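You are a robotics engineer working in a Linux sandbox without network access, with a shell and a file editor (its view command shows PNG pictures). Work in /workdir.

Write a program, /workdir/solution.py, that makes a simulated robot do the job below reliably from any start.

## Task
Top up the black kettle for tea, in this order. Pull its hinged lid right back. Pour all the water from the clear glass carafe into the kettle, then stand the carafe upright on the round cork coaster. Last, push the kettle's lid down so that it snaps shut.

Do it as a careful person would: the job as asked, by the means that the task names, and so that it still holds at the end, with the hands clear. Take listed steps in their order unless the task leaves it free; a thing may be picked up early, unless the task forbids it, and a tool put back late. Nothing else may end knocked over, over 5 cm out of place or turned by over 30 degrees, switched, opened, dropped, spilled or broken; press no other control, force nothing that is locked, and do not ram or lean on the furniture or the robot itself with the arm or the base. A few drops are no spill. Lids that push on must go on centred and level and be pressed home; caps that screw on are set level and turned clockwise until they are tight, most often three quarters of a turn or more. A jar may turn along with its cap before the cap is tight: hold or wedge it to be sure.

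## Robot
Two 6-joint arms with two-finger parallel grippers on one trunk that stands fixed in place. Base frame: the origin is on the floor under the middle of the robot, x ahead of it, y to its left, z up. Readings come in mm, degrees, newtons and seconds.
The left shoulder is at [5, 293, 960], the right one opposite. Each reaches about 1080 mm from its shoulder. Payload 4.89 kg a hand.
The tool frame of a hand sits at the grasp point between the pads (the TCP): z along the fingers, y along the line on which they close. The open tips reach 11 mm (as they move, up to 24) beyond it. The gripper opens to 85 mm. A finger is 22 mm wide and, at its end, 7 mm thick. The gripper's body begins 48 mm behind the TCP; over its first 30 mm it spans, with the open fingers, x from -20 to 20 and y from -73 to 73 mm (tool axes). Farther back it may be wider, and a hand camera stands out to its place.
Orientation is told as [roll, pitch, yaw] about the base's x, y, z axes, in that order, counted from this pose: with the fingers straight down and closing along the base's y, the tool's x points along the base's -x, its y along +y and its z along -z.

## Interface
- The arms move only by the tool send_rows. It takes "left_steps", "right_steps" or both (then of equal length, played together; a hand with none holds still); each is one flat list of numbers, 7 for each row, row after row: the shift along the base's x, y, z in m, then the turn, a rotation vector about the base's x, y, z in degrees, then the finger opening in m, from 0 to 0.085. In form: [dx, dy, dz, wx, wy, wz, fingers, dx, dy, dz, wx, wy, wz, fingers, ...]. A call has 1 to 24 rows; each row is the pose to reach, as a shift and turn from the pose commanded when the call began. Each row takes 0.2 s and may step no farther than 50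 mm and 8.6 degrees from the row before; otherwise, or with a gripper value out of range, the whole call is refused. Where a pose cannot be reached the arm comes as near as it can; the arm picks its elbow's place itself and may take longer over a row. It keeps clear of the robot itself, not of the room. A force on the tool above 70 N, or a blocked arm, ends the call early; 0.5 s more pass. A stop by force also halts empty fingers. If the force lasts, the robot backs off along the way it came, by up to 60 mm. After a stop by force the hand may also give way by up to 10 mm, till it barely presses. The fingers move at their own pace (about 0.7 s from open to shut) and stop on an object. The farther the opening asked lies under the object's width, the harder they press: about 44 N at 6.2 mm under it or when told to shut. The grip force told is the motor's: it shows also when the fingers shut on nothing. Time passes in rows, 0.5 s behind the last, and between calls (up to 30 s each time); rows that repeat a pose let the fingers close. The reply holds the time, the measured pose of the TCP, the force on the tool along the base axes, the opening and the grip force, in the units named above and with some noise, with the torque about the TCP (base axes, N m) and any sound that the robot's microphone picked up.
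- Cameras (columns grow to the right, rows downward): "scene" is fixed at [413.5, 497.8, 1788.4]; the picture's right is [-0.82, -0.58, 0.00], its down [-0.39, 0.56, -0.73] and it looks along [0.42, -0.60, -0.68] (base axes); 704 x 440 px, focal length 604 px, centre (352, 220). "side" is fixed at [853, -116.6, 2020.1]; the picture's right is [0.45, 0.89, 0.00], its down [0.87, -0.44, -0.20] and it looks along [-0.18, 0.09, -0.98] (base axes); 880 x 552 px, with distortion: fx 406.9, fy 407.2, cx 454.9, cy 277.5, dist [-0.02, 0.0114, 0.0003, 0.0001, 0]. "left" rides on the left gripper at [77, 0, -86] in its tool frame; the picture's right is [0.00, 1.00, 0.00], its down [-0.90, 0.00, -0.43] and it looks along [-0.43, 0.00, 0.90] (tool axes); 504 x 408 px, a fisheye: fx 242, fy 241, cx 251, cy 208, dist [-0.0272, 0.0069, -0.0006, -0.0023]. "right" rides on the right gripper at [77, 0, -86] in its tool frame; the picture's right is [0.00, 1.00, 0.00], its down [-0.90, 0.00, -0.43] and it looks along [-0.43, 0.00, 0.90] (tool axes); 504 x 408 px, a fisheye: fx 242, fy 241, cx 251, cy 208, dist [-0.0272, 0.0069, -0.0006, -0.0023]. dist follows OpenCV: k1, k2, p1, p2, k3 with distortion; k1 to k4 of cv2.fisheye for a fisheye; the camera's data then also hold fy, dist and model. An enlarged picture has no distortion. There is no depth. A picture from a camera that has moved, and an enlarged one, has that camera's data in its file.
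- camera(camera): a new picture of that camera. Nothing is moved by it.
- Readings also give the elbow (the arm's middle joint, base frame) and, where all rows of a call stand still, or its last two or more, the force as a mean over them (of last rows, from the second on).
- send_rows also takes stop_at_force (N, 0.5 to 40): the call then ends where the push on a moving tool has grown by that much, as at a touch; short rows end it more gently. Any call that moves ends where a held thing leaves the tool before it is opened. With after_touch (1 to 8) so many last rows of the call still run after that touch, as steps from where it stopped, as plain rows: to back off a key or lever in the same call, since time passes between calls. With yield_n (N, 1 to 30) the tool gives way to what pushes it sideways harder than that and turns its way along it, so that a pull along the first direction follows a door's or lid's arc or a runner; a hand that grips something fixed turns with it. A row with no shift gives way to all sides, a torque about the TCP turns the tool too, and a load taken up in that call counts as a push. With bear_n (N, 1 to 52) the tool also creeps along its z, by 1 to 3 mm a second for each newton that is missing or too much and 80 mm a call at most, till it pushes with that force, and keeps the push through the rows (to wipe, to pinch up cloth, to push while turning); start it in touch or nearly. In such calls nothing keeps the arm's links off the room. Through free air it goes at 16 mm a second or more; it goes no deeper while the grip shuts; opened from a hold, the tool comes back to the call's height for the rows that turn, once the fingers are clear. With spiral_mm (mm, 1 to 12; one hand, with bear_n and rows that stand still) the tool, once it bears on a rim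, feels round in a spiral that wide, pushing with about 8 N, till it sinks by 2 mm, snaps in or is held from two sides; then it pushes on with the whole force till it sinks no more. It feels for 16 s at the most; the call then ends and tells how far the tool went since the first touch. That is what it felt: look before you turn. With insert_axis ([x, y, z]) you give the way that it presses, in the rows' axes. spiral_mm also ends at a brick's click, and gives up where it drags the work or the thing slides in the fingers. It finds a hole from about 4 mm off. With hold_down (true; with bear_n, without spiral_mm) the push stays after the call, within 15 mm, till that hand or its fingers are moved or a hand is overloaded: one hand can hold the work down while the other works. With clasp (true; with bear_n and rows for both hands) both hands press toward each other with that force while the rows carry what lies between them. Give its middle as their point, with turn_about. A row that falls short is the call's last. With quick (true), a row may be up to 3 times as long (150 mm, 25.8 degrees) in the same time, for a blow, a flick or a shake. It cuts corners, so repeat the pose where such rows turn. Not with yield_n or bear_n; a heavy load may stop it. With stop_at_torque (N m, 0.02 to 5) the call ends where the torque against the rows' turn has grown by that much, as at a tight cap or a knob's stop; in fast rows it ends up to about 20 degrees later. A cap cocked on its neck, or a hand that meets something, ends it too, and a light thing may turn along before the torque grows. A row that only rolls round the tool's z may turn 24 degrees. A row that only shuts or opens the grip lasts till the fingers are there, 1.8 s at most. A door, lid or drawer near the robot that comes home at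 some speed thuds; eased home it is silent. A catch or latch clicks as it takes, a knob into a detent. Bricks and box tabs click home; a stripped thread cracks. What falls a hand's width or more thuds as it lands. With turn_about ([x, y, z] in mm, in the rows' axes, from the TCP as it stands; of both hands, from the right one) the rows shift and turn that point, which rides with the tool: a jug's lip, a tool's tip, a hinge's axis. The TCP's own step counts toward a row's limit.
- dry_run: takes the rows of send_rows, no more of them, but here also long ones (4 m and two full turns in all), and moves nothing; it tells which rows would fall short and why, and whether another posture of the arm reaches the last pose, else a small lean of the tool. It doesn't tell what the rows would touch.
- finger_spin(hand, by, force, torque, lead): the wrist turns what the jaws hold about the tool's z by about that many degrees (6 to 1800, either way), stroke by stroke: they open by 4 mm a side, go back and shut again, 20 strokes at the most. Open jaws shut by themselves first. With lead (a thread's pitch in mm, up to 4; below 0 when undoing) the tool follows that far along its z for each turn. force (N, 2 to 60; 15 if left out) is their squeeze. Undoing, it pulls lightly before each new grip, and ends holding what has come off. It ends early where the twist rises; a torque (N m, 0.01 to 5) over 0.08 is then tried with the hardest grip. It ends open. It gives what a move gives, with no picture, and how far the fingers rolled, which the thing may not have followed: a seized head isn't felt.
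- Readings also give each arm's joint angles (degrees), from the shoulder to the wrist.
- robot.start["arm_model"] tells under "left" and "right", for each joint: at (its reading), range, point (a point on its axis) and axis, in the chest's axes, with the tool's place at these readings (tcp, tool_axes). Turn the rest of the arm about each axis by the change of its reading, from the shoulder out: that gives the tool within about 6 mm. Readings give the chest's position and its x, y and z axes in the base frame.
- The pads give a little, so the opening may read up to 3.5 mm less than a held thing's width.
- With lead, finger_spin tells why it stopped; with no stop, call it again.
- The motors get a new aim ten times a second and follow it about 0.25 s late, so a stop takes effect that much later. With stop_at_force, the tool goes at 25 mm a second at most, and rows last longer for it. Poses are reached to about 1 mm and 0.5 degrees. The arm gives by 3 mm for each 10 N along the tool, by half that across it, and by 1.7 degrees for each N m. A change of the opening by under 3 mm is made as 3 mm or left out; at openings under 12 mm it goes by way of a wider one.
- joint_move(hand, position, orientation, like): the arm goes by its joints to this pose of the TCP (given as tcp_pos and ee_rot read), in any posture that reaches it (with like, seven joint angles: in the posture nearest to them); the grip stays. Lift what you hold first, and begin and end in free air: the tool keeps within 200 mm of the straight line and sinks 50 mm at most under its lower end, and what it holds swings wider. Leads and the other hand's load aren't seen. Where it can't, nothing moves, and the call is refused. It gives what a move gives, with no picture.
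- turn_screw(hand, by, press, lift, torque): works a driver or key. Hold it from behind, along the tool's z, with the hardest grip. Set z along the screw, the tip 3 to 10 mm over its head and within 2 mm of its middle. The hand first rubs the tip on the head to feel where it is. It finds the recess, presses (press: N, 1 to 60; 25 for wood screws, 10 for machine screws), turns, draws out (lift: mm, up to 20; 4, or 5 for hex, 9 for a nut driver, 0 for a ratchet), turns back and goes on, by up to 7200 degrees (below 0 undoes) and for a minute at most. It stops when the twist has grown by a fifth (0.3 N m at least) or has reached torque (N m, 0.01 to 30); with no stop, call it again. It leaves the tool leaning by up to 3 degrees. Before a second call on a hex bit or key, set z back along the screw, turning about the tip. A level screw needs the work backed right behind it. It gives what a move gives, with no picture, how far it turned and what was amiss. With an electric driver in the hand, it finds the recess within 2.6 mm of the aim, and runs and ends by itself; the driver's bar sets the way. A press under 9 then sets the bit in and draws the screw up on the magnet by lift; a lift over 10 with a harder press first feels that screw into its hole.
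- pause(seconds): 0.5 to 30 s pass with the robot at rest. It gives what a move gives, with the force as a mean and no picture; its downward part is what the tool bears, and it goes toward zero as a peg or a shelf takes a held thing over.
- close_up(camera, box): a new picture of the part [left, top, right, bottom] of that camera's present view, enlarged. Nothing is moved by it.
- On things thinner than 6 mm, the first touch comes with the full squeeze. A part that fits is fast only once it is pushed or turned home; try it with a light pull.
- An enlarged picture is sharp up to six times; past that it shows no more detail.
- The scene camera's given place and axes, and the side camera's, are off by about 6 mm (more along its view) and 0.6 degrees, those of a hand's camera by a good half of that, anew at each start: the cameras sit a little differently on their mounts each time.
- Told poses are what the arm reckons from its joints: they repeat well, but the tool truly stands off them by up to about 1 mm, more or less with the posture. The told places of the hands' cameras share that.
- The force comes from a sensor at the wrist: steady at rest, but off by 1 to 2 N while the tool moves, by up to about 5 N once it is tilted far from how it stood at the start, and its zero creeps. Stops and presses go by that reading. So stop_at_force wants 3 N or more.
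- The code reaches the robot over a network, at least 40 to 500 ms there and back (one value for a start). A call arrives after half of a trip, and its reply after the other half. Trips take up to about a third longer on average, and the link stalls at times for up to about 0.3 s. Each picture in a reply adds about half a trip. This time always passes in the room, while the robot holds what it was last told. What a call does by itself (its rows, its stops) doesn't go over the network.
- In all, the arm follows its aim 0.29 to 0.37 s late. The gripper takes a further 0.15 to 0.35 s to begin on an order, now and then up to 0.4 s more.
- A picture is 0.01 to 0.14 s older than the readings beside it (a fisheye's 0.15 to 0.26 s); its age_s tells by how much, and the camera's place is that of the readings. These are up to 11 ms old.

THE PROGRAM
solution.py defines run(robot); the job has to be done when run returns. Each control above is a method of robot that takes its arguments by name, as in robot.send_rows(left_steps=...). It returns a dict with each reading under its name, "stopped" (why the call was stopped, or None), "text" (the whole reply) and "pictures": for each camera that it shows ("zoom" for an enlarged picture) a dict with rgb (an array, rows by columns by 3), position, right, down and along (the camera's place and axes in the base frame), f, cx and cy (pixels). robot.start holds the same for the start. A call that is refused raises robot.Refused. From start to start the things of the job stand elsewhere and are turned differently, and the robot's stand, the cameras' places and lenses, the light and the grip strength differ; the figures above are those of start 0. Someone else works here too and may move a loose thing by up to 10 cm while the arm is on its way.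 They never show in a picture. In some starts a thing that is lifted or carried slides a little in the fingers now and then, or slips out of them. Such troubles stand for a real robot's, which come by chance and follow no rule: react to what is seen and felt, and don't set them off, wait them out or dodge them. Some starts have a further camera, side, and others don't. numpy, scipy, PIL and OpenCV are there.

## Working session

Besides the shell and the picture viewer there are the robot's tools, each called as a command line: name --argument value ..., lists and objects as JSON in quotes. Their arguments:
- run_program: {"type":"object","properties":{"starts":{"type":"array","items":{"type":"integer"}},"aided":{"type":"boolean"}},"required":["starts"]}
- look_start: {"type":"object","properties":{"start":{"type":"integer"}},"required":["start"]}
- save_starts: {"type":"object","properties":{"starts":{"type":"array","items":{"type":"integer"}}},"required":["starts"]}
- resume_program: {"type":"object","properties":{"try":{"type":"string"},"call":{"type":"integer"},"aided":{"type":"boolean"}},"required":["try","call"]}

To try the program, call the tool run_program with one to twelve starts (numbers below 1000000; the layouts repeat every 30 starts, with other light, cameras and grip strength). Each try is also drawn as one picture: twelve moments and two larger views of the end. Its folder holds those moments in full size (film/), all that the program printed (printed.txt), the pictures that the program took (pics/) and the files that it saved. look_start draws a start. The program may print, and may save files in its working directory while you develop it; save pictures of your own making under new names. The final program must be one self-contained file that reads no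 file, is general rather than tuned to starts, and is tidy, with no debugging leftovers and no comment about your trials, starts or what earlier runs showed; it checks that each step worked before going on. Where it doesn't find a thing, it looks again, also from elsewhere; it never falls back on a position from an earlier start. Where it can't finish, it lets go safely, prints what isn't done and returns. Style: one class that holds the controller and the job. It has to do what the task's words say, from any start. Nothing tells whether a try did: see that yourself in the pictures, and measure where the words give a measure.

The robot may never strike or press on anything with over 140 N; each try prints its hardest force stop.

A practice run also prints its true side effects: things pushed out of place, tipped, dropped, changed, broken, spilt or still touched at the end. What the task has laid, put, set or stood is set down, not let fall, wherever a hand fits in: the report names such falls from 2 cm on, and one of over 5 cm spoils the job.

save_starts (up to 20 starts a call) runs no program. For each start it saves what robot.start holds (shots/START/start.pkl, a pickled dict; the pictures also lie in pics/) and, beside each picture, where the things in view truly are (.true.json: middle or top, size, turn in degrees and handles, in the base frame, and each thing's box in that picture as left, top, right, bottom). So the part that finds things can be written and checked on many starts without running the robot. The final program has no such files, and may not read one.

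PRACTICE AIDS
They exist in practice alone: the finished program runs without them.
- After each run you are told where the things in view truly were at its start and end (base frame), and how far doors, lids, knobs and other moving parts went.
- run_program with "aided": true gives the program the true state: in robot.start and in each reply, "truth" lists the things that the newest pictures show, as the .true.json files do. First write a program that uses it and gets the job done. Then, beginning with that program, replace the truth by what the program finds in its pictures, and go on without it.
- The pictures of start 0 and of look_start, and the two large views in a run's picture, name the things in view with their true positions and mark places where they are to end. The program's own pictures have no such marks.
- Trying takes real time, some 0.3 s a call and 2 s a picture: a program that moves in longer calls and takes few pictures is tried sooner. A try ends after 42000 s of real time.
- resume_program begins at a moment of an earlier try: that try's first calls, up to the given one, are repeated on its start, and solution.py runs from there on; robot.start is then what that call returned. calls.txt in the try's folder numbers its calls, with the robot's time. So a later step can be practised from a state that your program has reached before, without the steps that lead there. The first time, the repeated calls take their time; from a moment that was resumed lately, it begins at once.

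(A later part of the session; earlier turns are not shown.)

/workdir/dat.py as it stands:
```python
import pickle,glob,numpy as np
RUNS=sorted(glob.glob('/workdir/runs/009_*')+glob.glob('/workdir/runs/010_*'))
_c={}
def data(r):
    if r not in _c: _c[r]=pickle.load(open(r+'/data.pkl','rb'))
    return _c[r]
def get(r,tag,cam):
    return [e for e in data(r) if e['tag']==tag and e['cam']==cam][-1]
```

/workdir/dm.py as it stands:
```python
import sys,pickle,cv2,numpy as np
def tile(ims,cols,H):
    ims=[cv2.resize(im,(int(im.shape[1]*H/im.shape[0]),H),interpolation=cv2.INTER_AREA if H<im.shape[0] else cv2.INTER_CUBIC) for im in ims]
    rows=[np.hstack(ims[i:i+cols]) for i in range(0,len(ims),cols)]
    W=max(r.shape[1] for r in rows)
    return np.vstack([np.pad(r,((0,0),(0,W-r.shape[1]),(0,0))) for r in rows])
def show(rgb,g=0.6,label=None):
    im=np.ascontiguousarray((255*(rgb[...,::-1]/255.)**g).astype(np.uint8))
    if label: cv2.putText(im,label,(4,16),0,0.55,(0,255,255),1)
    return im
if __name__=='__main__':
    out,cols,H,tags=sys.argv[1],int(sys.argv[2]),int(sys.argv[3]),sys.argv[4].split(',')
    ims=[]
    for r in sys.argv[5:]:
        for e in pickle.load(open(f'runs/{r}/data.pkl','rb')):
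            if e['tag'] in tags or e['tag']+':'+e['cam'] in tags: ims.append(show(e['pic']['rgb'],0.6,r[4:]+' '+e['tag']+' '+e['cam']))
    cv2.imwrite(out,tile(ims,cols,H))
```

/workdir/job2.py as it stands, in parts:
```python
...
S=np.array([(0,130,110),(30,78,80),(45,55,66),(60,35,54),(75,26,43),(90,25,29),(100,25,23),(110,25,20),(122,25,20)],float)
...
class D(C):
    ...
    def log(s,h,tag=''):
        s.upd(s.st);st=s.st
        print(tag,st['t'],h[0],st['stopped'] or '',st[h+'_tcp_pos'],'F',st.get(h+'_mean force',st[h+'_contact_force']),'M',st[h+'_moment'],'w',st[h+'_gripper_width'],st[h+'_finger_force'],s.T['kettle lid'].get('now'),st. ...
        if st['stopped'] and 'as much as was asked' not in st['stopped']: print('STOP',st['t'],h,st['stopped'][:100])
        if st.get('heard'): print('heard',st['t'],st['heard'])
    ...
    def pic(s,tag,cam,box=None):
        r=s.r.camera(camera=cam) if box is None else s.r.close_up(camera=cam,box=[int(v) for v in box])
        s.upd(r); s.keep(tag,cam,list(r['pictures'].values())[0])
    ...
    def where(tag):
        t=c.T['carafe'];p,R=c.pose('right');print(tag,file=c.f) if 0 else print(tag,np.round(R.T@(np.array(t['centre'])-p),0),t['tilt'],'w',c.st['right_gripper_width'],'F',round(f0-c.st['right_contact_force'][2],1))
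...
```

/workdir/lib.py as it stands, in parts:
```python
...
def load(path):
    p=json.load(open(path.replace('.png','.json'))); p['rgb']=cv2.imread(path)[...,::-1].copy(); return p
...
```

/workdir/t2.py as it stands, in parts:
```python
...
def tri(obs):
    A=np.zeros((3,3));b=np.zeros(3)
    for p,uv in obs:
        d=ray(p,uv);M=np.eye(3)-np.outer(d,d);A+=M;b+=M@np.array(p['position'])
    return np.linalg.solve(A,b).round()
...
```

View /workdir/view/a.png

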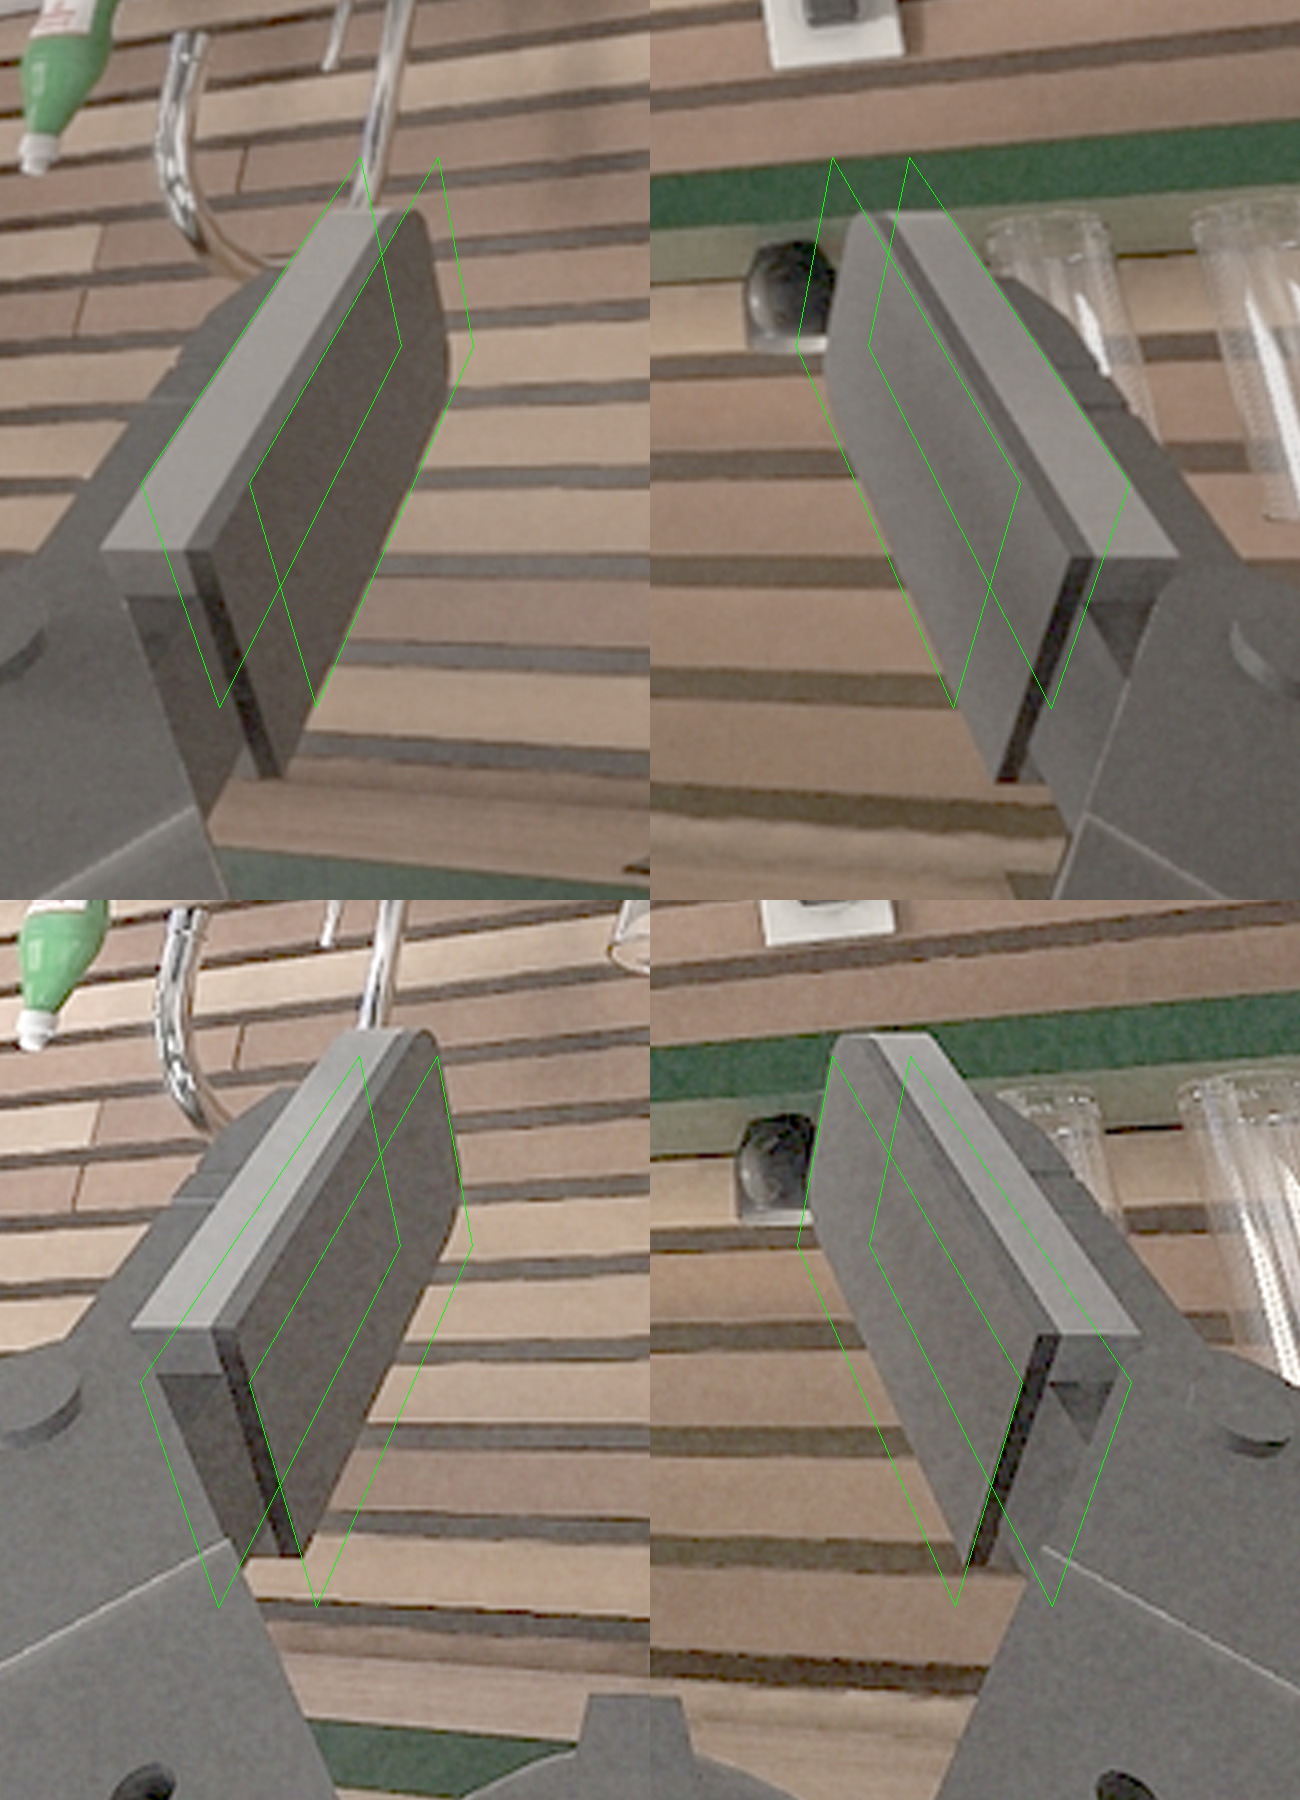

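```bash
cd /workdir && cat > vis.py <<'E'
import cv2
import numpy as np
from scipy import ndimage
from scipy.spatial.transform import Rotation

X, Y, Z = np.eye(3)
DARK, LIGHT, FAINT, HIDDEN = 1, -1, 0, None
HALF = 0.5


def turn(degrees):
    return Rotation.from_rotvec(np.radians(degrees)).as_matrix()


def make_view(pic, hand, pose):
    rgb = pic['rgb'].astype(np.float32)
    return dict(hand=hand, pose=pose, rgb=rgb, f=pic['f'], eye=np.array(pic['position'], float),
                axes=np.array([pic['right'], pic['down'], pic['along']], float),
                centre=np.array([pic['cx'], pic['cy']]) - HALF,
                image=cv2.GaussianBlur(np.log(rgb @ np.float32([.6, .3, .1]) + 12), (0, 0), .7))


def project(view, points, mount):
    tcp, axes = view['pose']
    moved = (points - tcp) @ turn(axes @ mount[3:]).T + tcp + axes @ mount[:3]
    local = (moved - view['eye']) @ view['axes'].T
    return view['centre'] + view['f'] * local[..., :2] / np.maximum(local[..., 2:], 1.0)


def sample(image, pixels):
    return ndimage.map_coordinates(image, [pixels[..., 1], pixels[..., 0]], order=1, mode='nearest')


def trace(groups, size, gap=4.0):
    """groups: [[(shade, pixels)...]...] -> first, second, share, shade, part"""
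    rows, offset, number = [], 0, 0
    for group in groups:
        hulls = [cv2.convexHull(np.float32(p), returnPoints=False).ravel() for _, p in group]
        corners = [np.float32(p[h]) for (_, p), h in zip(group, hulls)]
        for i, ((shade, pixels), hull) in enumerate(zip(group, hulls)):
            if shade is not HIDDEN and len(hull) > 2:
                ring = np.append(hull, hull[0])
                run = np.append(0, np.cumsum(np.linalg.norm(np.diff(pixels[ring], axis=0), axis=1)))
                place = np.interp(np.arange(gap / 2, min(run[-1], 4000), gap), run, np.arange(len(ring)))
                k, share = place.astype(int), place % 1
                spots = pixels[ring[k]] + share[:, None] * (pixels[ring[k + 1]] - pixels[ring[k]])
                keep = np.all((spots > 3) & (spots < np.subtract(size, 4)), axis=1)
                for j, other in enumerate(corners):
                    if j != i:
                        side = np.roll(other, -1, 0) - other
                        out = side[:, ::-1] * [1, -1] / (np.linalg.norm(side, axis=1)[:, None] + 1e-9)
                        keep &= (spots @ out.T - (other * out).sum(1)).max(1) > -0.15
                rows.append(np.c_[ring[k] + offset, ring[k + 1] + offset, share, np.full(len(k), shade), np.full(len(k), number)][keep])
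            offset += len(pixels)
            number += 1
    return np.vstack(rows)


def fit(views, drawing, guess, spread, blurs=(6, 4, 3, 2, 1.5, 1.2, 1, 1), debug=None):
    """drawing(x, view) -> groups of (shade, pixels)"""
    x, spread = np.array(guess, float), np.array(spread, float)
    for blur in blurs:
        matrix, pull, matches, dbg = np.diag(spread ** -2.), (guess - x) / spread ** 2, [], []
        for view in views:
            edges = trace(drawing(x, view), view['image'].shape[::-1])
            first, second, share, shade = edges[:, 0].astype(int), edges[:, 1].astype(int), edges[:, 2:3], edges[:, 3:4]

            def locate(values):
                cloud = np.vstack([p for group in drawing(values, view) for _, p in group])
                return cloud[first] + share * (cloud[second] - cloud[first]), cloud[second] - cloud[first]

            spots, along = locate(x)
            along /= np.linalg.norm(along, axis=1)[:, None]
            out = along[:, ::-1] * [1, -1]
            slope = np.stack([((locate(x + .01 * e)[0] - spots) * out).sum(1) / .01 for e in np.eye(len(x))], 1)
            reach = np.arange(-int(2.5 * blur) - 3, int(2.5 * blur) + 3.1, .5)
            line = spots[:, None] + reach[:, None] * out[:, None]
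            profile = np.mean([sample(view['image'], line + s * along[:, None]) for s in (-3, -1.5, 0, 1.5, 3)], axis=0)
            rise, reach = profile[:, 2:] - profile[:, :-2], reach[1:-1]
            rise = np.where(shade == FAINT, 3 * np.abs(rise), np.maximum(rise * shade, 0))
            strength = rise ** 2 / (np.max(rise, axis=1, keepdims=True) ** 2 + .05 ** 2)
            weight = strength * np.exp(-.5 * (reach / blur) ** 2)
            total = weight.sum(1)
            miss = weight @ reach / (total + 1e-9)
            trust = total / (total + .5) / (1 + (miss / blur) ** 2)
            scale = .3 / blur ** 2
            matrix += scale * (slope.T * trust) @ slope
            pull += scale * slope.T @ (trust * miss * 1.3)
            matches.append(strength[:, np.abs(reach) <= 1].max(1))
            dbg.append((view, spots, out, miss, trust, edges))
        x += np.linalg.solve(matrix, pull)
    if debug is not None: debug[:] = dbg
    return x, [m.mean() for m in matches]


def box(x, y, z):
    return np.array([(a, b, c) for a in np.atleast_1d(x) for b in np.atleast_1d(y) for c in np.atleast_1d(z)], float)
E
cat > f1.py <<'E'
from vis import *
from dat import *
from dm import show,tile
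import time
np.set_printoptions(precision=2,suppress=True,linewidth=200)
def V(r,tag,cam):
    e=get(r,tag,cam);v=make_view(e['pic'],cam,e['tool'][cam]);v['truth']=e['truth'];v['width']=e['width'][cam];v['tools']=e['tool'];return v
PAD=[1.3,6.5,-26.5,11]
def pads(w,d=PAD):
    g=[]
    for s in (-1,1):
        y=w/2
        g+=[[(LIGHT,box(11,[s*(y+d[0]),s*(y+d[1])],[d[2],d[3]]))],[(DARK,box([-11,11],[s*y,s*(y+d[0])],d[2]))],
            [(DARK,box([-11,11],s*y,[d[2],d[3]])),(HIDDEN,box([-11,11],[s*(y+.3),s*(y+d[1])],[d[2]-.5,d[3]-.5])),]]
    return g
def draw(groups,view,mount,to=lambda p:p):
    return [[(s,project(view,to(p),mount)) for s,p in g] for g in groups]
def overlay(dbg,k=2,g=.5):
    ims=[]
    for view,spots,out,miss,trust,edges in dbg:
        im=cv2.resize(show(view['rgb'],g),None,fx=k,fy=k,interpolation=cv2.INTER_CUBIC)
        for s,t in zip(spots,trust): cv2.circle(im,tuple(np.round((s+.5)*k-.5).astype(int)),1,(0,255,0) if t>.5 else (0,0,255),-1)
        ims.append(im)
    return ims
def pad_search(v):
    o,R=v['pose'];to=lambda p:p@R.T+o
    G=pads(85.);cloud=to(np.vstack([p for g in G for _,p in g]))
    e=trace(draw(G,v,np.zeros(6),to),v['image'].shape[::-1],6)
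    a,b=e[:,0].astype(int),e[:,1].astype(int)
    P=cloud[a]+e[:,2:3]*(cloud[b]-cloud[a]);pix=project(v,cloud,np.zeros(6));t=pix[b]-pix[a];out=t[:,::-1]*[1,-1]/np.linalg.norm(t,axis=1)[:,None]*e[:,3:4]
    g=np.arange(-13,13.1,1);S=box(g,g,g)
    px=project(v,P+(S@R.T)[:,None],np.zeros(6))
    im=cv2.GaussianBlur(v['image'],(0,0),1)
    gy,gx=np.gradient(im);m=np.hypot(gx,gy)+.02
    sc=(sample(gx/m,px)*out[:,0]+sample(gy/m,px)*out[:,1]).mean(1)
    i=sc.argmax();far=np.linalg.norm(S-S[i],axis=1)>4
    return S[i],sc[i],sc[far].max()
if __name__=='__main__':
  ims=[];D=[]
  for r in RUNS:
    for h in ('left','right'):
        v=V(r,'fingers',h);o,R=v['pose'];to=lambda p:p@R.T+o
        t=time.time();s,a,b=pad_search(v);dbg=[]
        x,m=fit([v],lambda x,v:draw(pads(85.,x[3:]),v,np.r_[x[:3],0,0,0],to),np.r_[s,PAD],[3,3,3,1,1,1,1e-3],(2,1.5,1.2,1,1,1,1,1),dbg)
        print(r[-8:],h,s,round(a,2),round(b,2),x,np.round(m,2),v['width'],round(time.time()-t,1));D.append(x)
        ims+=[im[150:650] for im in overlay(dbg)]
  print(np.mean(D,0),np.std(D,0))
  cv2.imwrite('view/a.png',tile(ims[:6],2,500))
E
python3 f1.py
```

```text
_start11 left [ 1.  0. -6.] 0.53 0.47 [  0.59   0.32  -5.5    1.38   6.48 -26.39  11.  ] [0.82] 85.1 1.2
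_start11 right [-1.  3. -4.] 0.59 0.47 [ -0.63   2.66  -3.85   1.29   6.56 -26.48  11.  ] [0.77] 85.1 1.0
_start30 left [5. 0. 0.] 0.64 0.48 [  4.5    0.05   0.65   1.48   6.47 -26.67  11.  ] [0.83] 85.0 1.3
_start30 right [-1.  1.  6.] 0.58 0.42 [ -1.23   1.34   5.96   1.45   6.52 -26.46  11.  ] [0.77] 85.0 1.2
_start35 left [3. 5. 1.] 0.62 0.46 [  2.92   4.67   1.07   1.36   6.51 -26.79  11.  ] [0.83] 85.2 1.2
_start35 right [ 1. -2. -6.] 0.56 0.46 [  0.81  -2.39  -5.76   1.41   6.57 -26.36  11.  ] [0.79] 85.2 0.9
9_start8 left [-6. -3.  7.] 0.66 0.47 [ -5.98  -3.17   6.33   1.41   6.56 -26.03  11.  ] [0.83] 85.2 1.2
9_start8 right [ 3. -3.  3.] 0.55 0.43 [  3.05  -3.04   3.17   1.25   6.63 -26.26  11.  ] [0.73] 85.2 0.8
0_start1 left [1. 4. 2.] 0.62 0.42 [  1.29   3.6    2.32   1.43   6.5  -26.36  11.  ] [0.85] 85.2 1.4
0_start1 right [-1.  2. -3.] 0.7 0.53 [ -1.11   1.75  -3.18   1.25   6.5  -26.25  11.  ] [0.83] 85.2 1.2
_start10 left [ 0. -2.  3.] 0.59 0.44 [  0.42  -2.53   2.96   1.48   6.51 -26.25  11.  ] [0.86] 85.2 1.2
_start10 right [ 0.  4. -1.] 0.71 0.53 [  0.03   4.06  -1.94   1.36   6.57 -25.73  11.  ] [0.84] 85.2 1.5
0_start2 left [-1. -2.  1.] 0.65 0.49 [ -0.98  -1.65   0.92   1.3    6.43 -26.73  11.  ] [0.85] 85.2 1.2
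0_start2 right [-7.  4.  2.] 0.62 0.48 [ -6.88   3.74   2.21   1.39   6.59 -26.25  11.  ] [0.79] 85.2 1.3
0_start4 left [-7. -4.  8.] 0.62 0.45 [ -6.64  -4.44   8.04   1.43   6.52 -26.12  11.  ] [0.85] 85.2 0.8
0_start4 right [-1.  2.  3.] 0.62 0.44 [ -1.31   2.1    3.     1.4    6.61 -26.51  11.  ] [0.76] 85.2 0.9
0_start5 left [ 1.  3. -3.] 0.64 0.47 [  0.53   3.1   -2.5    1.49   6.49 -26.37  11.  ] [0.86] 85.2 0.7
0_start5 right [-3.  1.  6.] 0.58 0.45 [ -2.96   0.61   5.63   1.33   6.56 -25.93  11.  ] [0.79] 85.2 0.8
0_start6 left [ 3. -5. -4.] 0.65 0.49 [  2.6   -4.8   -4.39   1.42   6.49 -26.33  11.  ] [0.85] 85.2 0.7
0_start6 right [ 2. -1. -7.] 0.7 0.45 [  1.65  -0.84  -6.87   1.5    6.51 -26.48  11.  ] [0.84] 85.2 0.7
0_start7 left [-1.  1.  1.] 0.71 0.51 [ -1.31   0.85   0.71   1.45   6.52 -26.04  11.  ] [0.86] 85.0 0.9
0_start7 right [ 1. -5.  0.] 0.67 0.46 [  0.74  -4.98  -0.04   1.47   6.57 -25.97  11.  ] [0.83] 85.0 0.8
0_start9 left [ 2. -1. -5.] 0.6 0.46 [  2.3   -0.8   -4.65   1.43   6.49 -26.32  11.  ] [0.83] 85.2 0.9
0_start9 right [-2. -5. -4.] 0.58 0.43 [ -2.34  -5.28  -4.34   1.5    6.55 -26.19  11.  ] [0.79] 85.2 0.9
[ -0.42  -0.21  -0.     1.4    6.53 -26.3   11.  ] [2.9  3.04 4.17 0.07 0.05 0.25 0.  ]
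```

View /workdir/view/a.png

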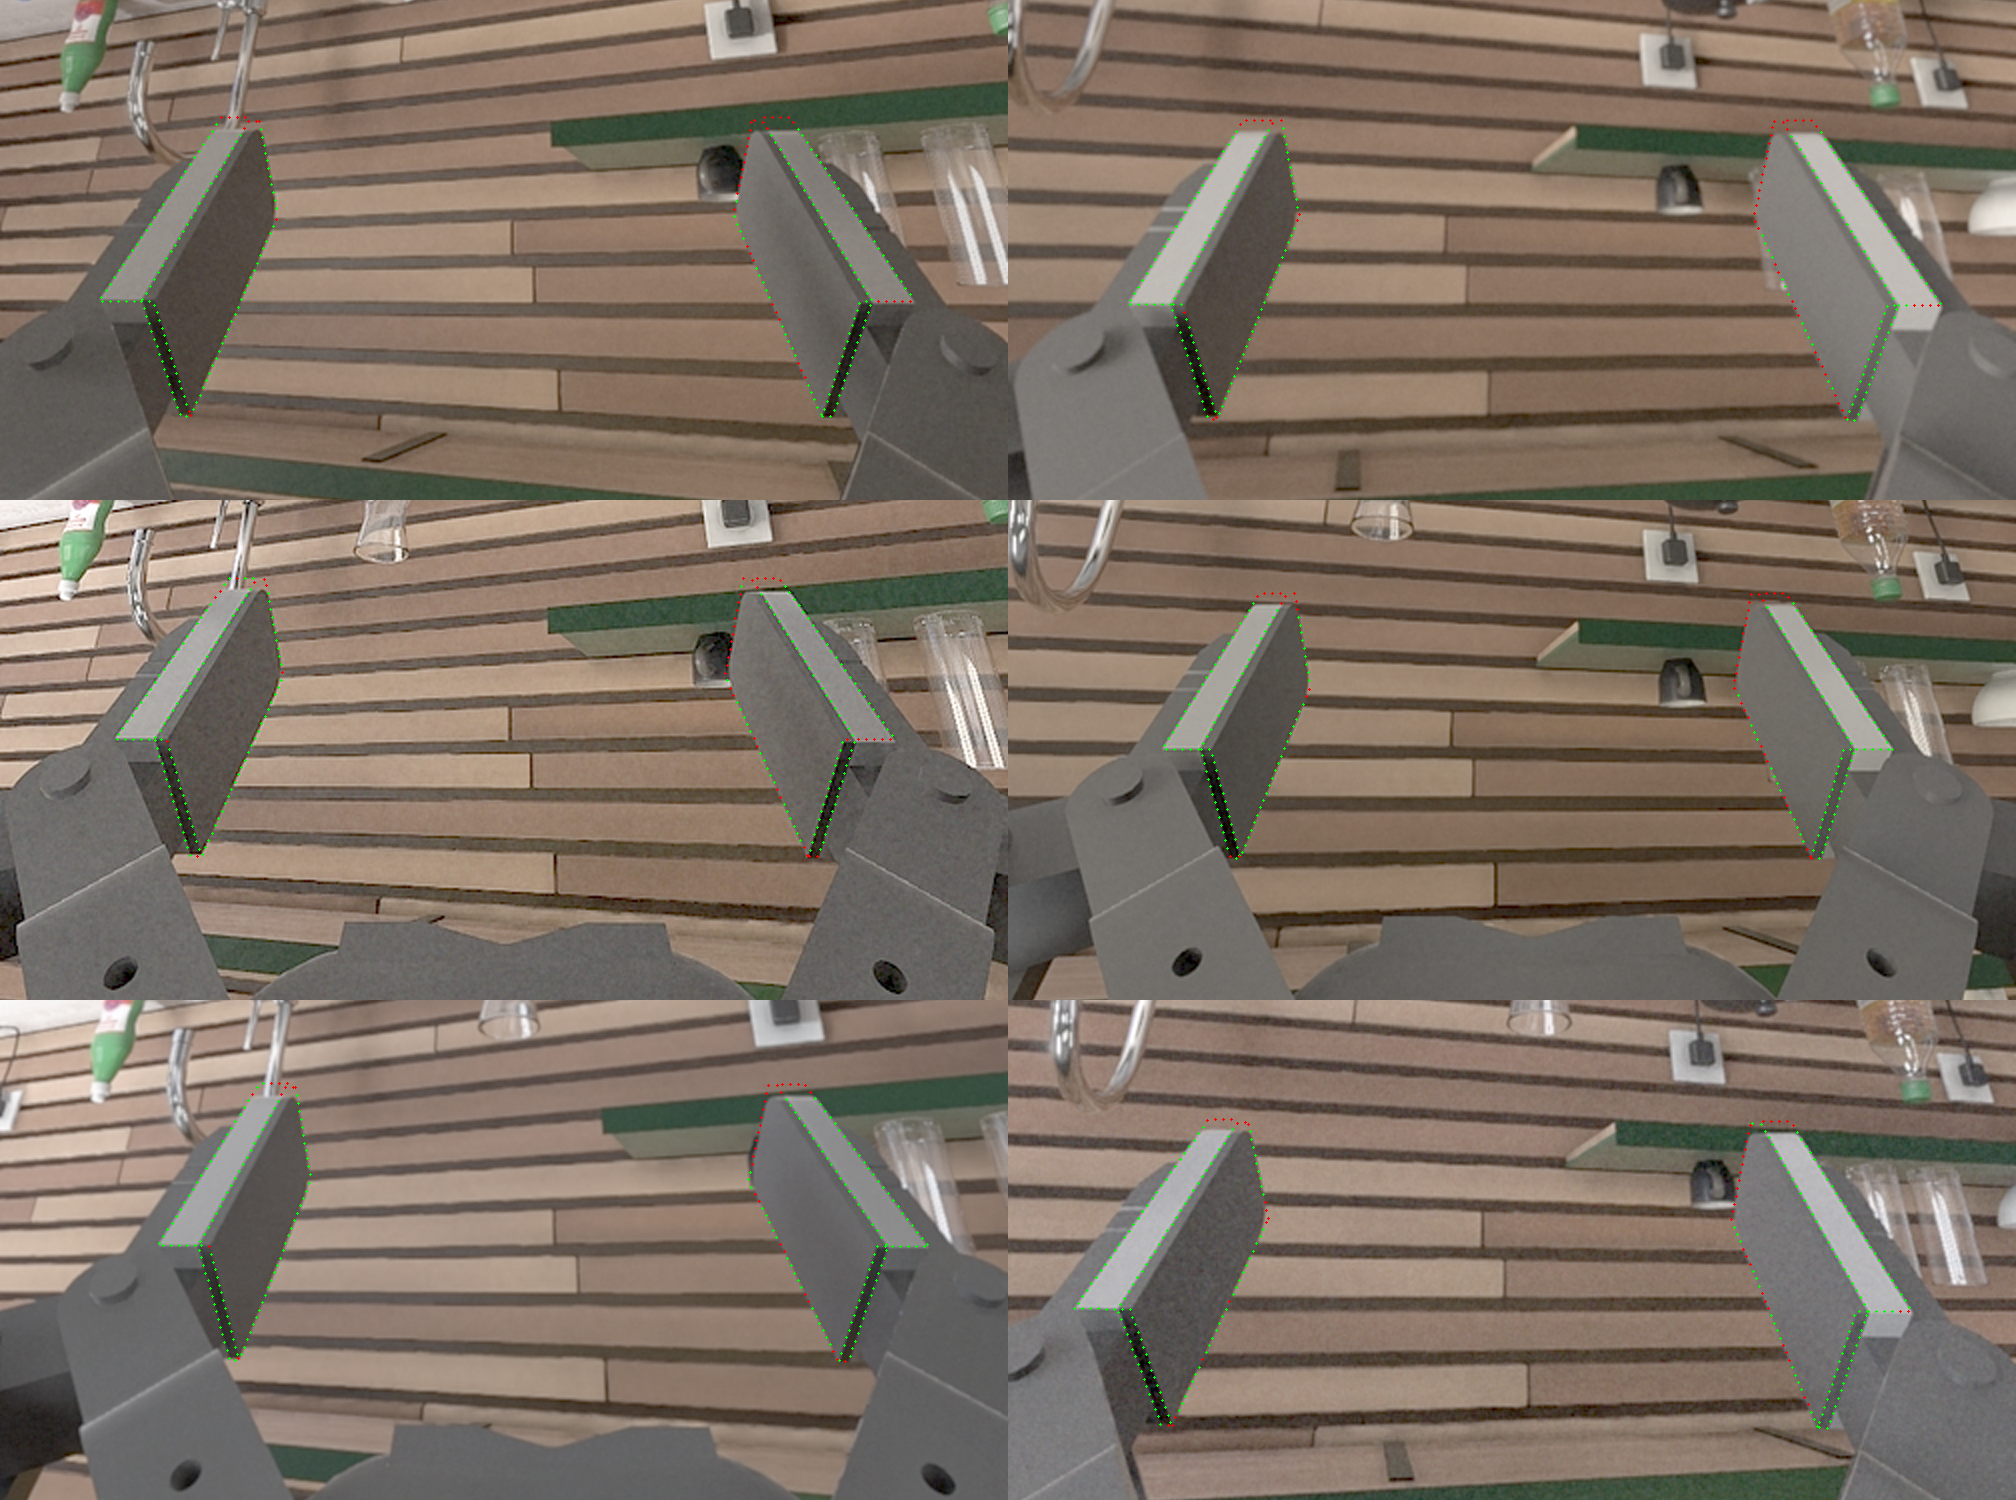

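```bash
cd /workdir && cat > f2.py <<'E'
from f1 import *
import pickle,os
def pads(w=85.):
    g=[]
    for s in (-1,1):
        y=w/2
        g+=[[(LIGHT,box(11,[s*(y+1.4),s*(y+6.5)],[-26.3,8.5]))],[(DARK,box([-11,11],[s*y,s*(y+1.4)],-26.3))],
            [(DARK,box([-11,11],s*y,[-26.3,11])),(HIDDEN,box([-11,11],[s*(y+.3),s*(y+6.5)],[-27,10.5])),]]
    return g
def shifts():
    if os.path.exists('shift.pkl'): return pickle.load(open('shift.pkl','rb'))
    M={}
    for r in RUNS:
        for h in ('left','right'):
            v=V(r,'fingers',h);o,R=v['pose'];to=lambda p:p@R.T+o
            x,m=fit([v],lambda x,v:draw(pads(),v,np.r_[x,0,0,0],to),pad_search(v)[0],[3,3,3],(2,1.5,1.2,1,1,1,1,1))
            M[r,h]=np.r_[x,0,0,0]
    pickle.dump(M,open('shift.pkl','wb'));return M
A=np.linspace(0,2*np.pi,48,endpoint=False);CIRCLE=np.c_[np.cos(A),np.sin(A),0*A]
def lathe(profile,at=(0,0,0)): return np.vstack([r*CIRCLE+h*Z for h,r in profile])+at
BALL=np.vstack([np.cos(a)*CIRCLE[::2]+np.sin(a)*Z for a in np.radians(np.arange(-75,76,15))]+[Z,-Z])
KD=dict(br=88,bh=22,r0=78,r1=61,rim=212,tip=81,sp0=165,lr=59,lh=217,dome=225,chord=38,ky=13,kr=11,k0=234,k1=243,hr=10.5,
        ay=-95,az=196,by=-112,bz=187,cy=-121,cz=168,dy=-124,dz=80,ey=-112,ez=61,fz=57,az0=196)
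def kettle(d,lid=0,base=DARK):
    d=type('D',(),d)
    body=[(base,lathe([(0,d.br),(d.bh,d.br)])),(DARK,lathe([(d.bh,d.r0),(d.rim,d.r1)])),
          (DARK,np.array([(0,d.tip,d.rim),(28,54,d.rim),(-28,54,d.rim),(0,64,d.sp0)],float))]
    path=[(0,-58,d.az0),(0,d.ay,d.az),(0,d.by,d.bz),(0,d.cy,d.cz),(0,d.dy,d.dz),(0,d.ey,d.ez),(0,-70,d.fz)]
    body+=[(DARK,np.vstack([BALL*d.hr+a,BALL*d.hr+b])) for a,b in zip(path,path[1:])]
    cover=lathe([(d.lh-3,d.lr),(d.lh,d.lr),(d.lh+.6*(d.dome-d.lh),d.lr*.66),(d.dome,d.lr*.2)]);cover[:,1]=np.minimum(cover[:,1],d.chord)
    top=[cover,lathe([(222,4.5),(d.k0+1,4.5)],(0,d.ky,0)),lathe([(d.k0,d.kr-3),(d.k0+2,d.kr),(d.k1-2.5,d.kr),(d.k1,d.kr-3)],(0,d.ky,0))]
    H=np.array([0,-62,215.]);Q=turn(X*lid)
    return [body+[(DARK,(p-H)@Q.T+H) for p in top]]
def ktruth(v):
    t=v['truth'];yaw=t['kettle']['yaw']+90;p=np.array(t['kettle lid']['pivot'])+turn(Z*yaw)@[0,62,0]
    return np.array([p[0],p[1],845,yaw]),t['kettle lid']['now']
def placed(x): Q=turn(Z*x[3]);return lambda p:p@Q.T+x[:3]
if __name__=='__main__':
    M=shifts();r=RUNS[7];dbg=[]
    vs=[V(r,t,c) for t,c in (('far kettle','left'),('far kettle','right'),('kettleA','left'),('kettleB','left'))]
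    k,_=ktruth(vs[0]);G=kettle(KD)
    def dr(x,v):
        m=np.r_[M[r,v['hand']][:3],x[4:7] if v['hand']=='left' else x[7:10]]
        return draw(G,v,m,placed(x))
    t=time.time()
    x,m=fit(vs,dr,np.r_[k,np.zeros(6)],[20,20,20,10]+[.4]*6,debug=dbg);print(x-np.r_[k,np.zeros(6)],m,time.time()-t)
    cv2.imwrite('view/a.png',tile(overlay(dbg),2,1000))
E
python3 f2.py
```

```text
[ 0.24 -0.43  0.84  0.24  0.13  0.5  -0.   -0.2   0.27  0.02] [np.float64(0.6445938989475738), np.float64(0.6884490075060491), np.float64(0.6244808607913194), np.float64(0.7438538123038508)] 0.5348217487335205
```

View /workdir/view/a.png

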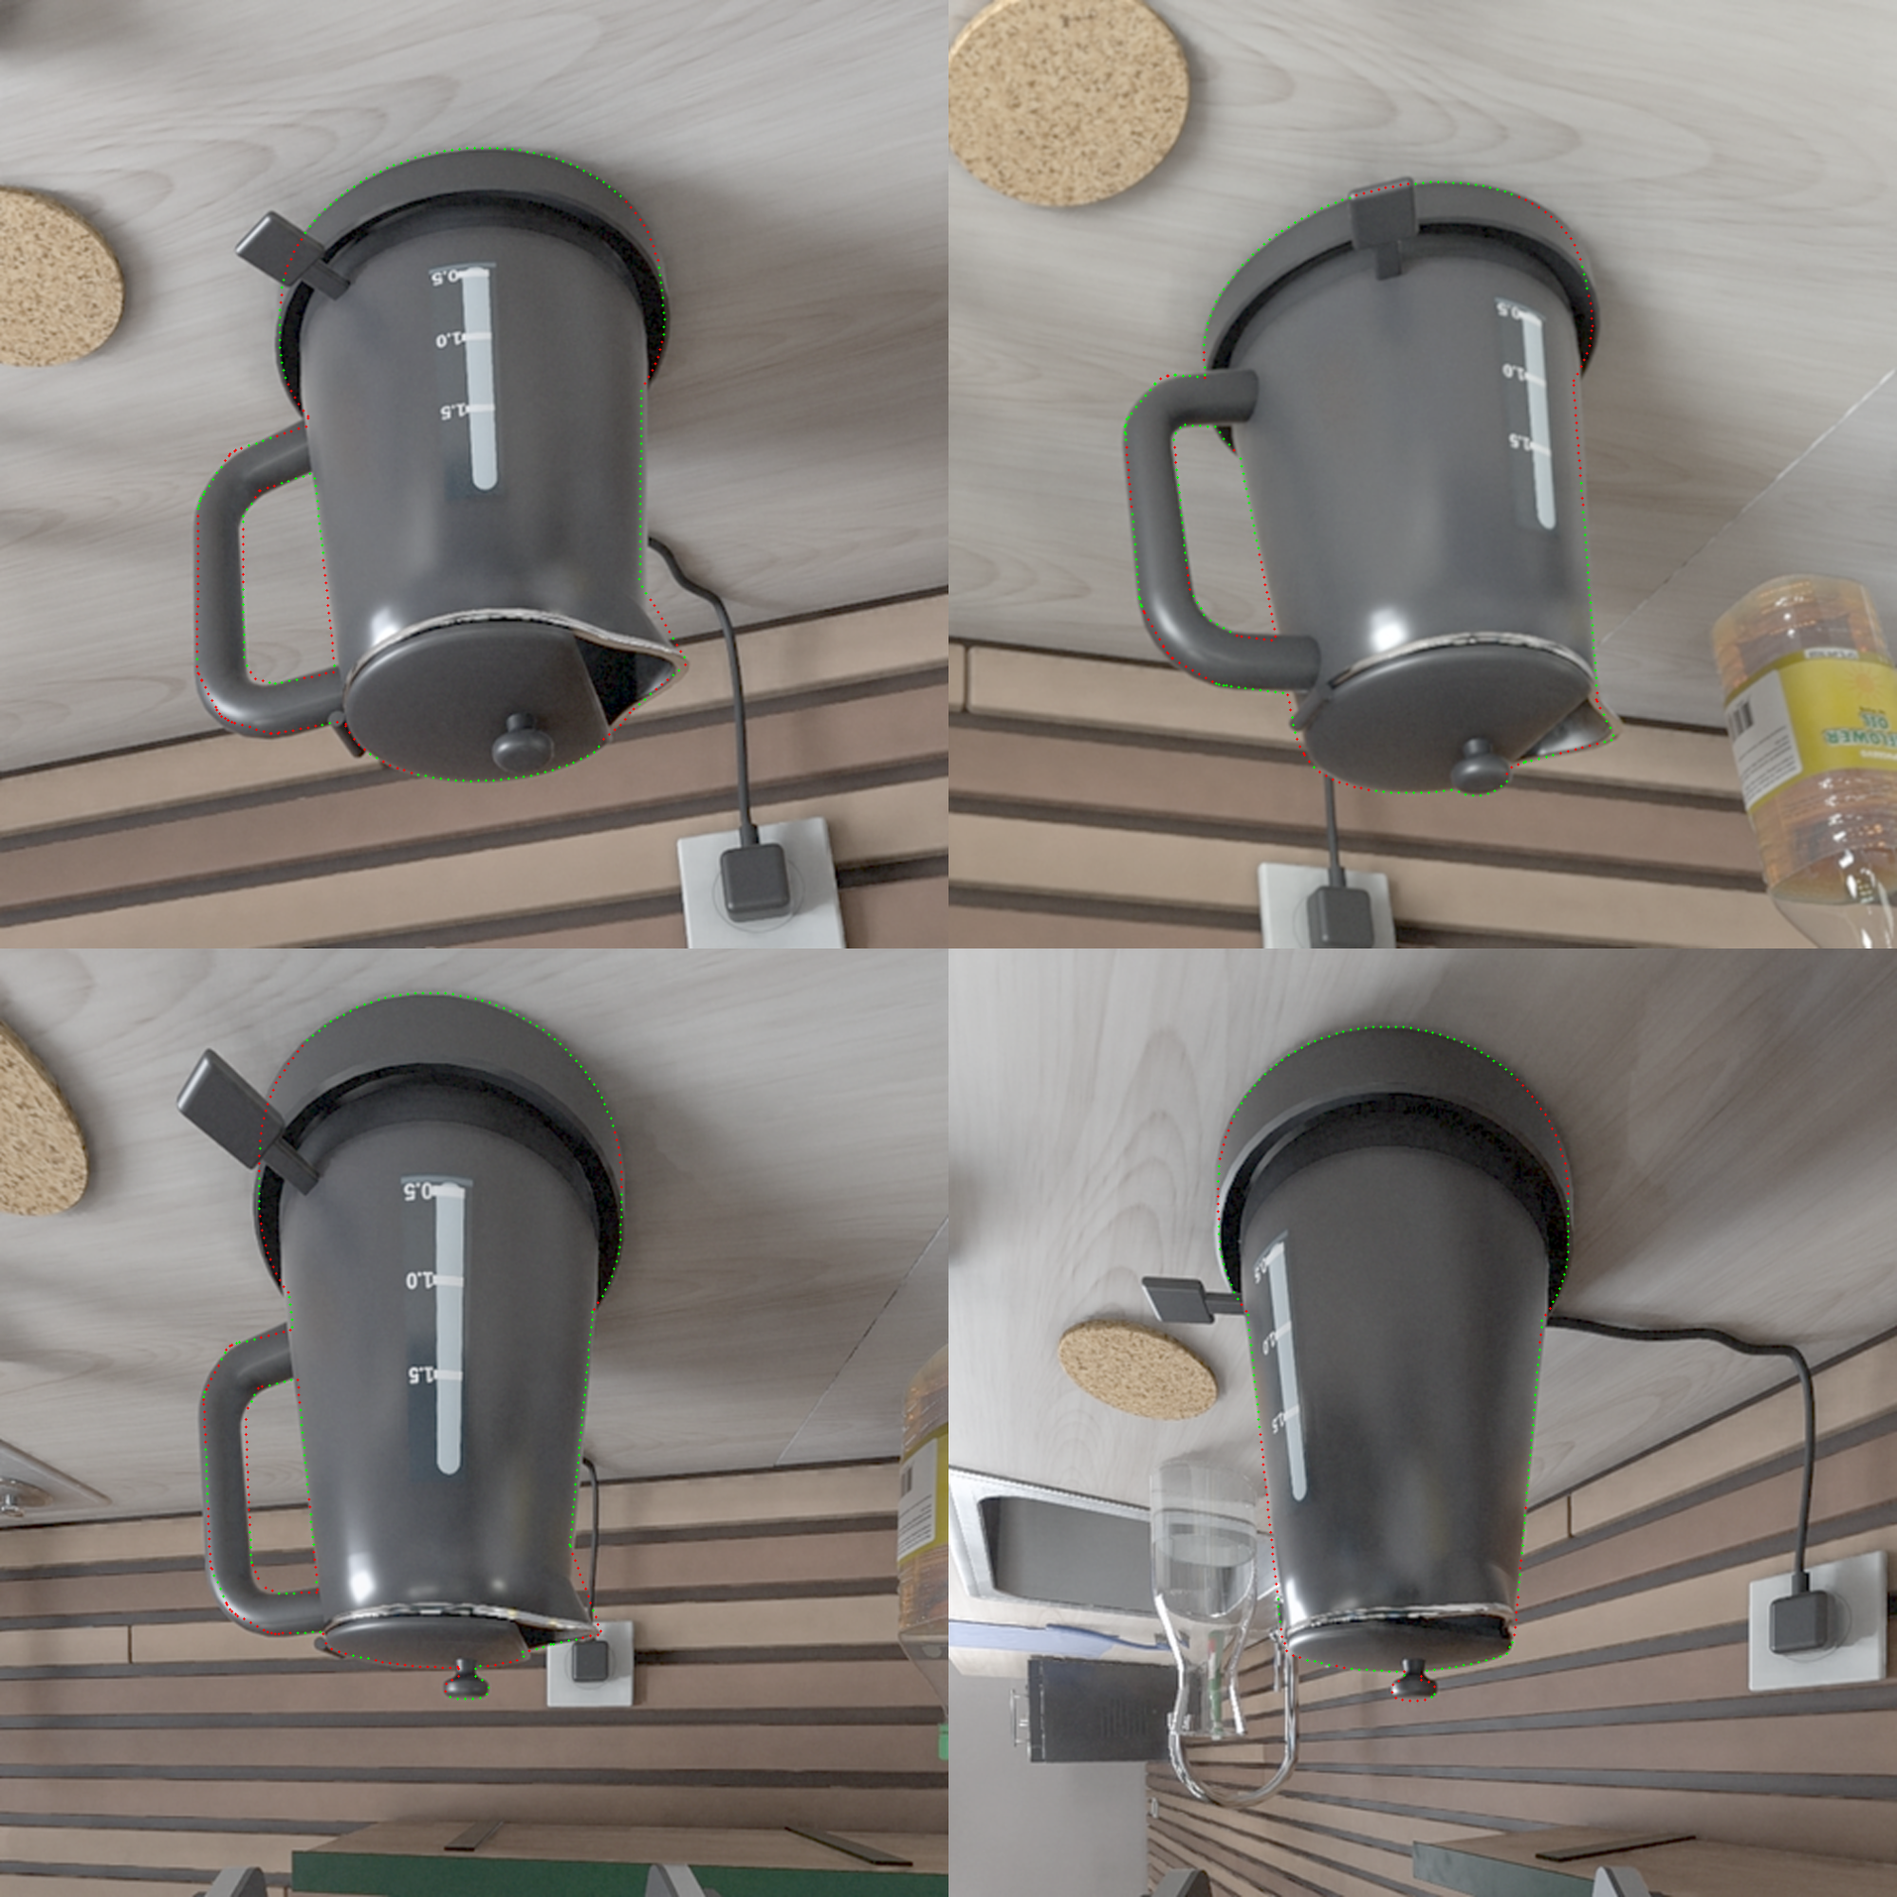

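```bash
cd /workdir && cat > f3.py <<'E'
from f2 import *
from functools import lru_cache
from multiprocessing import Pool
M=shifts()
keys=list(KD)
def one(r):
    vs=[V(r,t,c) for t,c in (('far kettle','left'),('far kettle','right'),('kettleA','left'),('kettleB','left'),('kettleC','left'))]
    @lru_cache(200)
    def G(d): return kettle(dict(zip(keys,d)))
    def dr(x,v):
        m=np.r_[M[r,v['hand']][:3],x[4:7] if v['hand']=='left' else x[7:10]]
        return draw(G(tuple(x[10:])),v,m,placed(ktruth(v)[0]+x[:4]))
    x,m=fit(vs,dr,np.r_[np.zeros(10),list(KD.values())],[1,1,.05,1]+[.4]*6+[3]*len(keys),(4,3,2,2,1.5,1.5,1.2,1,1,1))
    print(r[-8:],x[:10],np.round(m,2),flush=True);return x
if __name__=='__main__':
    with Pool(2) as p: D=np.array(p.map(one,RUNS))
    for k,a,b in zip(keys,np.median(D,0)[10:],D.std(0)[10:]): print(k,KD[k],round(a,1),round(b,1),end=' | ')
    print({k:round(float(a),1) for k,a in zip(keys,np.median(D,0)[10:])})
E
export OMP_NUM_THREADS=1 OPENBLAS_NUM_THREADS=1; time python3 f3.py
```

```text
_start11 [ 2.09 -1.43  0.02 -0.78 -0.22  0.07  0.19 -0.2   0.1   0.09] [0.79 0.79 0.7  0.8  0.58]
_start35 [ 0.3  -0.2   0.02 -0.11 -0.32  0.07 -0.02 -0.1   0.22  0.29] [0.77 0.83 0.75 0.79 0.53]
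_start30 [-0.    0.26  0.01 -0.11 -0.23  0.46  0.29 -0.18 -0.11 -0.04] [0.8  0.84 0.78 0.8  0.54]
9_start8 [ 0.3   0.81  0.   -0.39  0.15 -0.03 -0.05  0.09 -0.14  0.21] [0.81 0.77 0.73 0.76 0.57]
0_start1 [ 0.94 -0.06  0.01 -0.27 -0.2  -0.11  0.19 -0.53 -0.45 -0.02] [0.84 0.84 0.79 0.8  0.62]
_start10 [ 0.14  1.01  0.01 -0.06 -0.11  0.08  0.    0.25 -0.41 -0.41] [0.85 0.85 0.78 0.83 0.59]
0_start2 [ 0.9   0.9   0.01 -0.29 -0.2  -0.12  0.09  0.01 -0.06 -0.21] [0.8  0.83 0.75 0.78 0.6 ]
0_start5 [-0.7   0.1   0.02 -0.07 -0.05 -0.4   0.18  0.22 -0.12  0.22] [0.76 0.81 0.75 0.84 0.43]
0_start4 [ 0.8  -0.38  0.01 -0.4   0.1   0.41 -0.25 -0.3   0.23 -0.09] [0.82 0.83 0.74 0.78 0.56]
0_start6 [ 0.05  0.35  0.01 -0.37 -0.09 -0.17 -0.04 -0.09 -0.19 -0.14] [0.79 0.86 0.78 0.81 0.56]
0_start7 [ 1.63 -0.27  0.02 -0.08  0.17 -0.14  0.01 -0.05  0.07 -0.05] [0.83 0.87 0.74 0.82 0.53]
0_start9 [ 1.07  0.28  0.02 -0.18 -0.14 -0.35  0.1   0.26  0.16  0.18] [0.83 0.86 0.77 0.76 0.52]
br 88 88.6 0.3 | bh 22 25.0 0.9 | r0 78 79.4 0.2 | r1 61 59.3 0.2 | rim 212 212.3 0.6 | tip 81 80.0 1.1 | sp0 165 167.3 1.1 | lr 59 56.1 0.6 | lh 217 218.7 0.5 | dome 225 225.5 0.7 | chord 38 38.6 0.5 | ky 13 12.4 0.5 | kr 11 11.4 0.4 | k0 234 233.2 0.6 | k1 243 242.8 0.6 | hr 10.5 11.0 0.1 | ay -95 -98.0 0.6 | az 196 197.3 0.5 | by -112 -114.2 0.6 | bz 187 189.3 0.7 | cy -121 -122.3 0.2 | cz 168 170.4 0.7 | dy -124 -126.4 0.2 | dz 80 81.3 0.5 | ey -112 -112.4 0.2 | ez 61 63.2 0.5 | fz 57 51.5 0.5 | az0 196 194.1 0.6 | {'br': 88.6, 'bh': 25.0, 'r0': 79.4, 'r1': 59.3, 'rim': 212.3, 'tip': 80.0, 'sp0': 167.3, 'lr': 56.1, 'lh': 218.7, 'dome': 225.5, 'chord': 38.6, 'ky': 12.4, 'kr': 11.4, 'k0': 233.2, 'k1': 242.8, 'hr': 11.0, 'ay': -98.0, 'az': 197.3, 'by': -114.2, 'bz': 189.3, 'cy': -122.3, 'cz': 170.4, 'dy': -126.4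, 'dz': 81.3, 'ey': -112.4, 'ez': 63.2, 'fz': 51.5, 'az0': 194.1}
real	0m17.122s
user	0m28.695s
sys	0m0.632s
```

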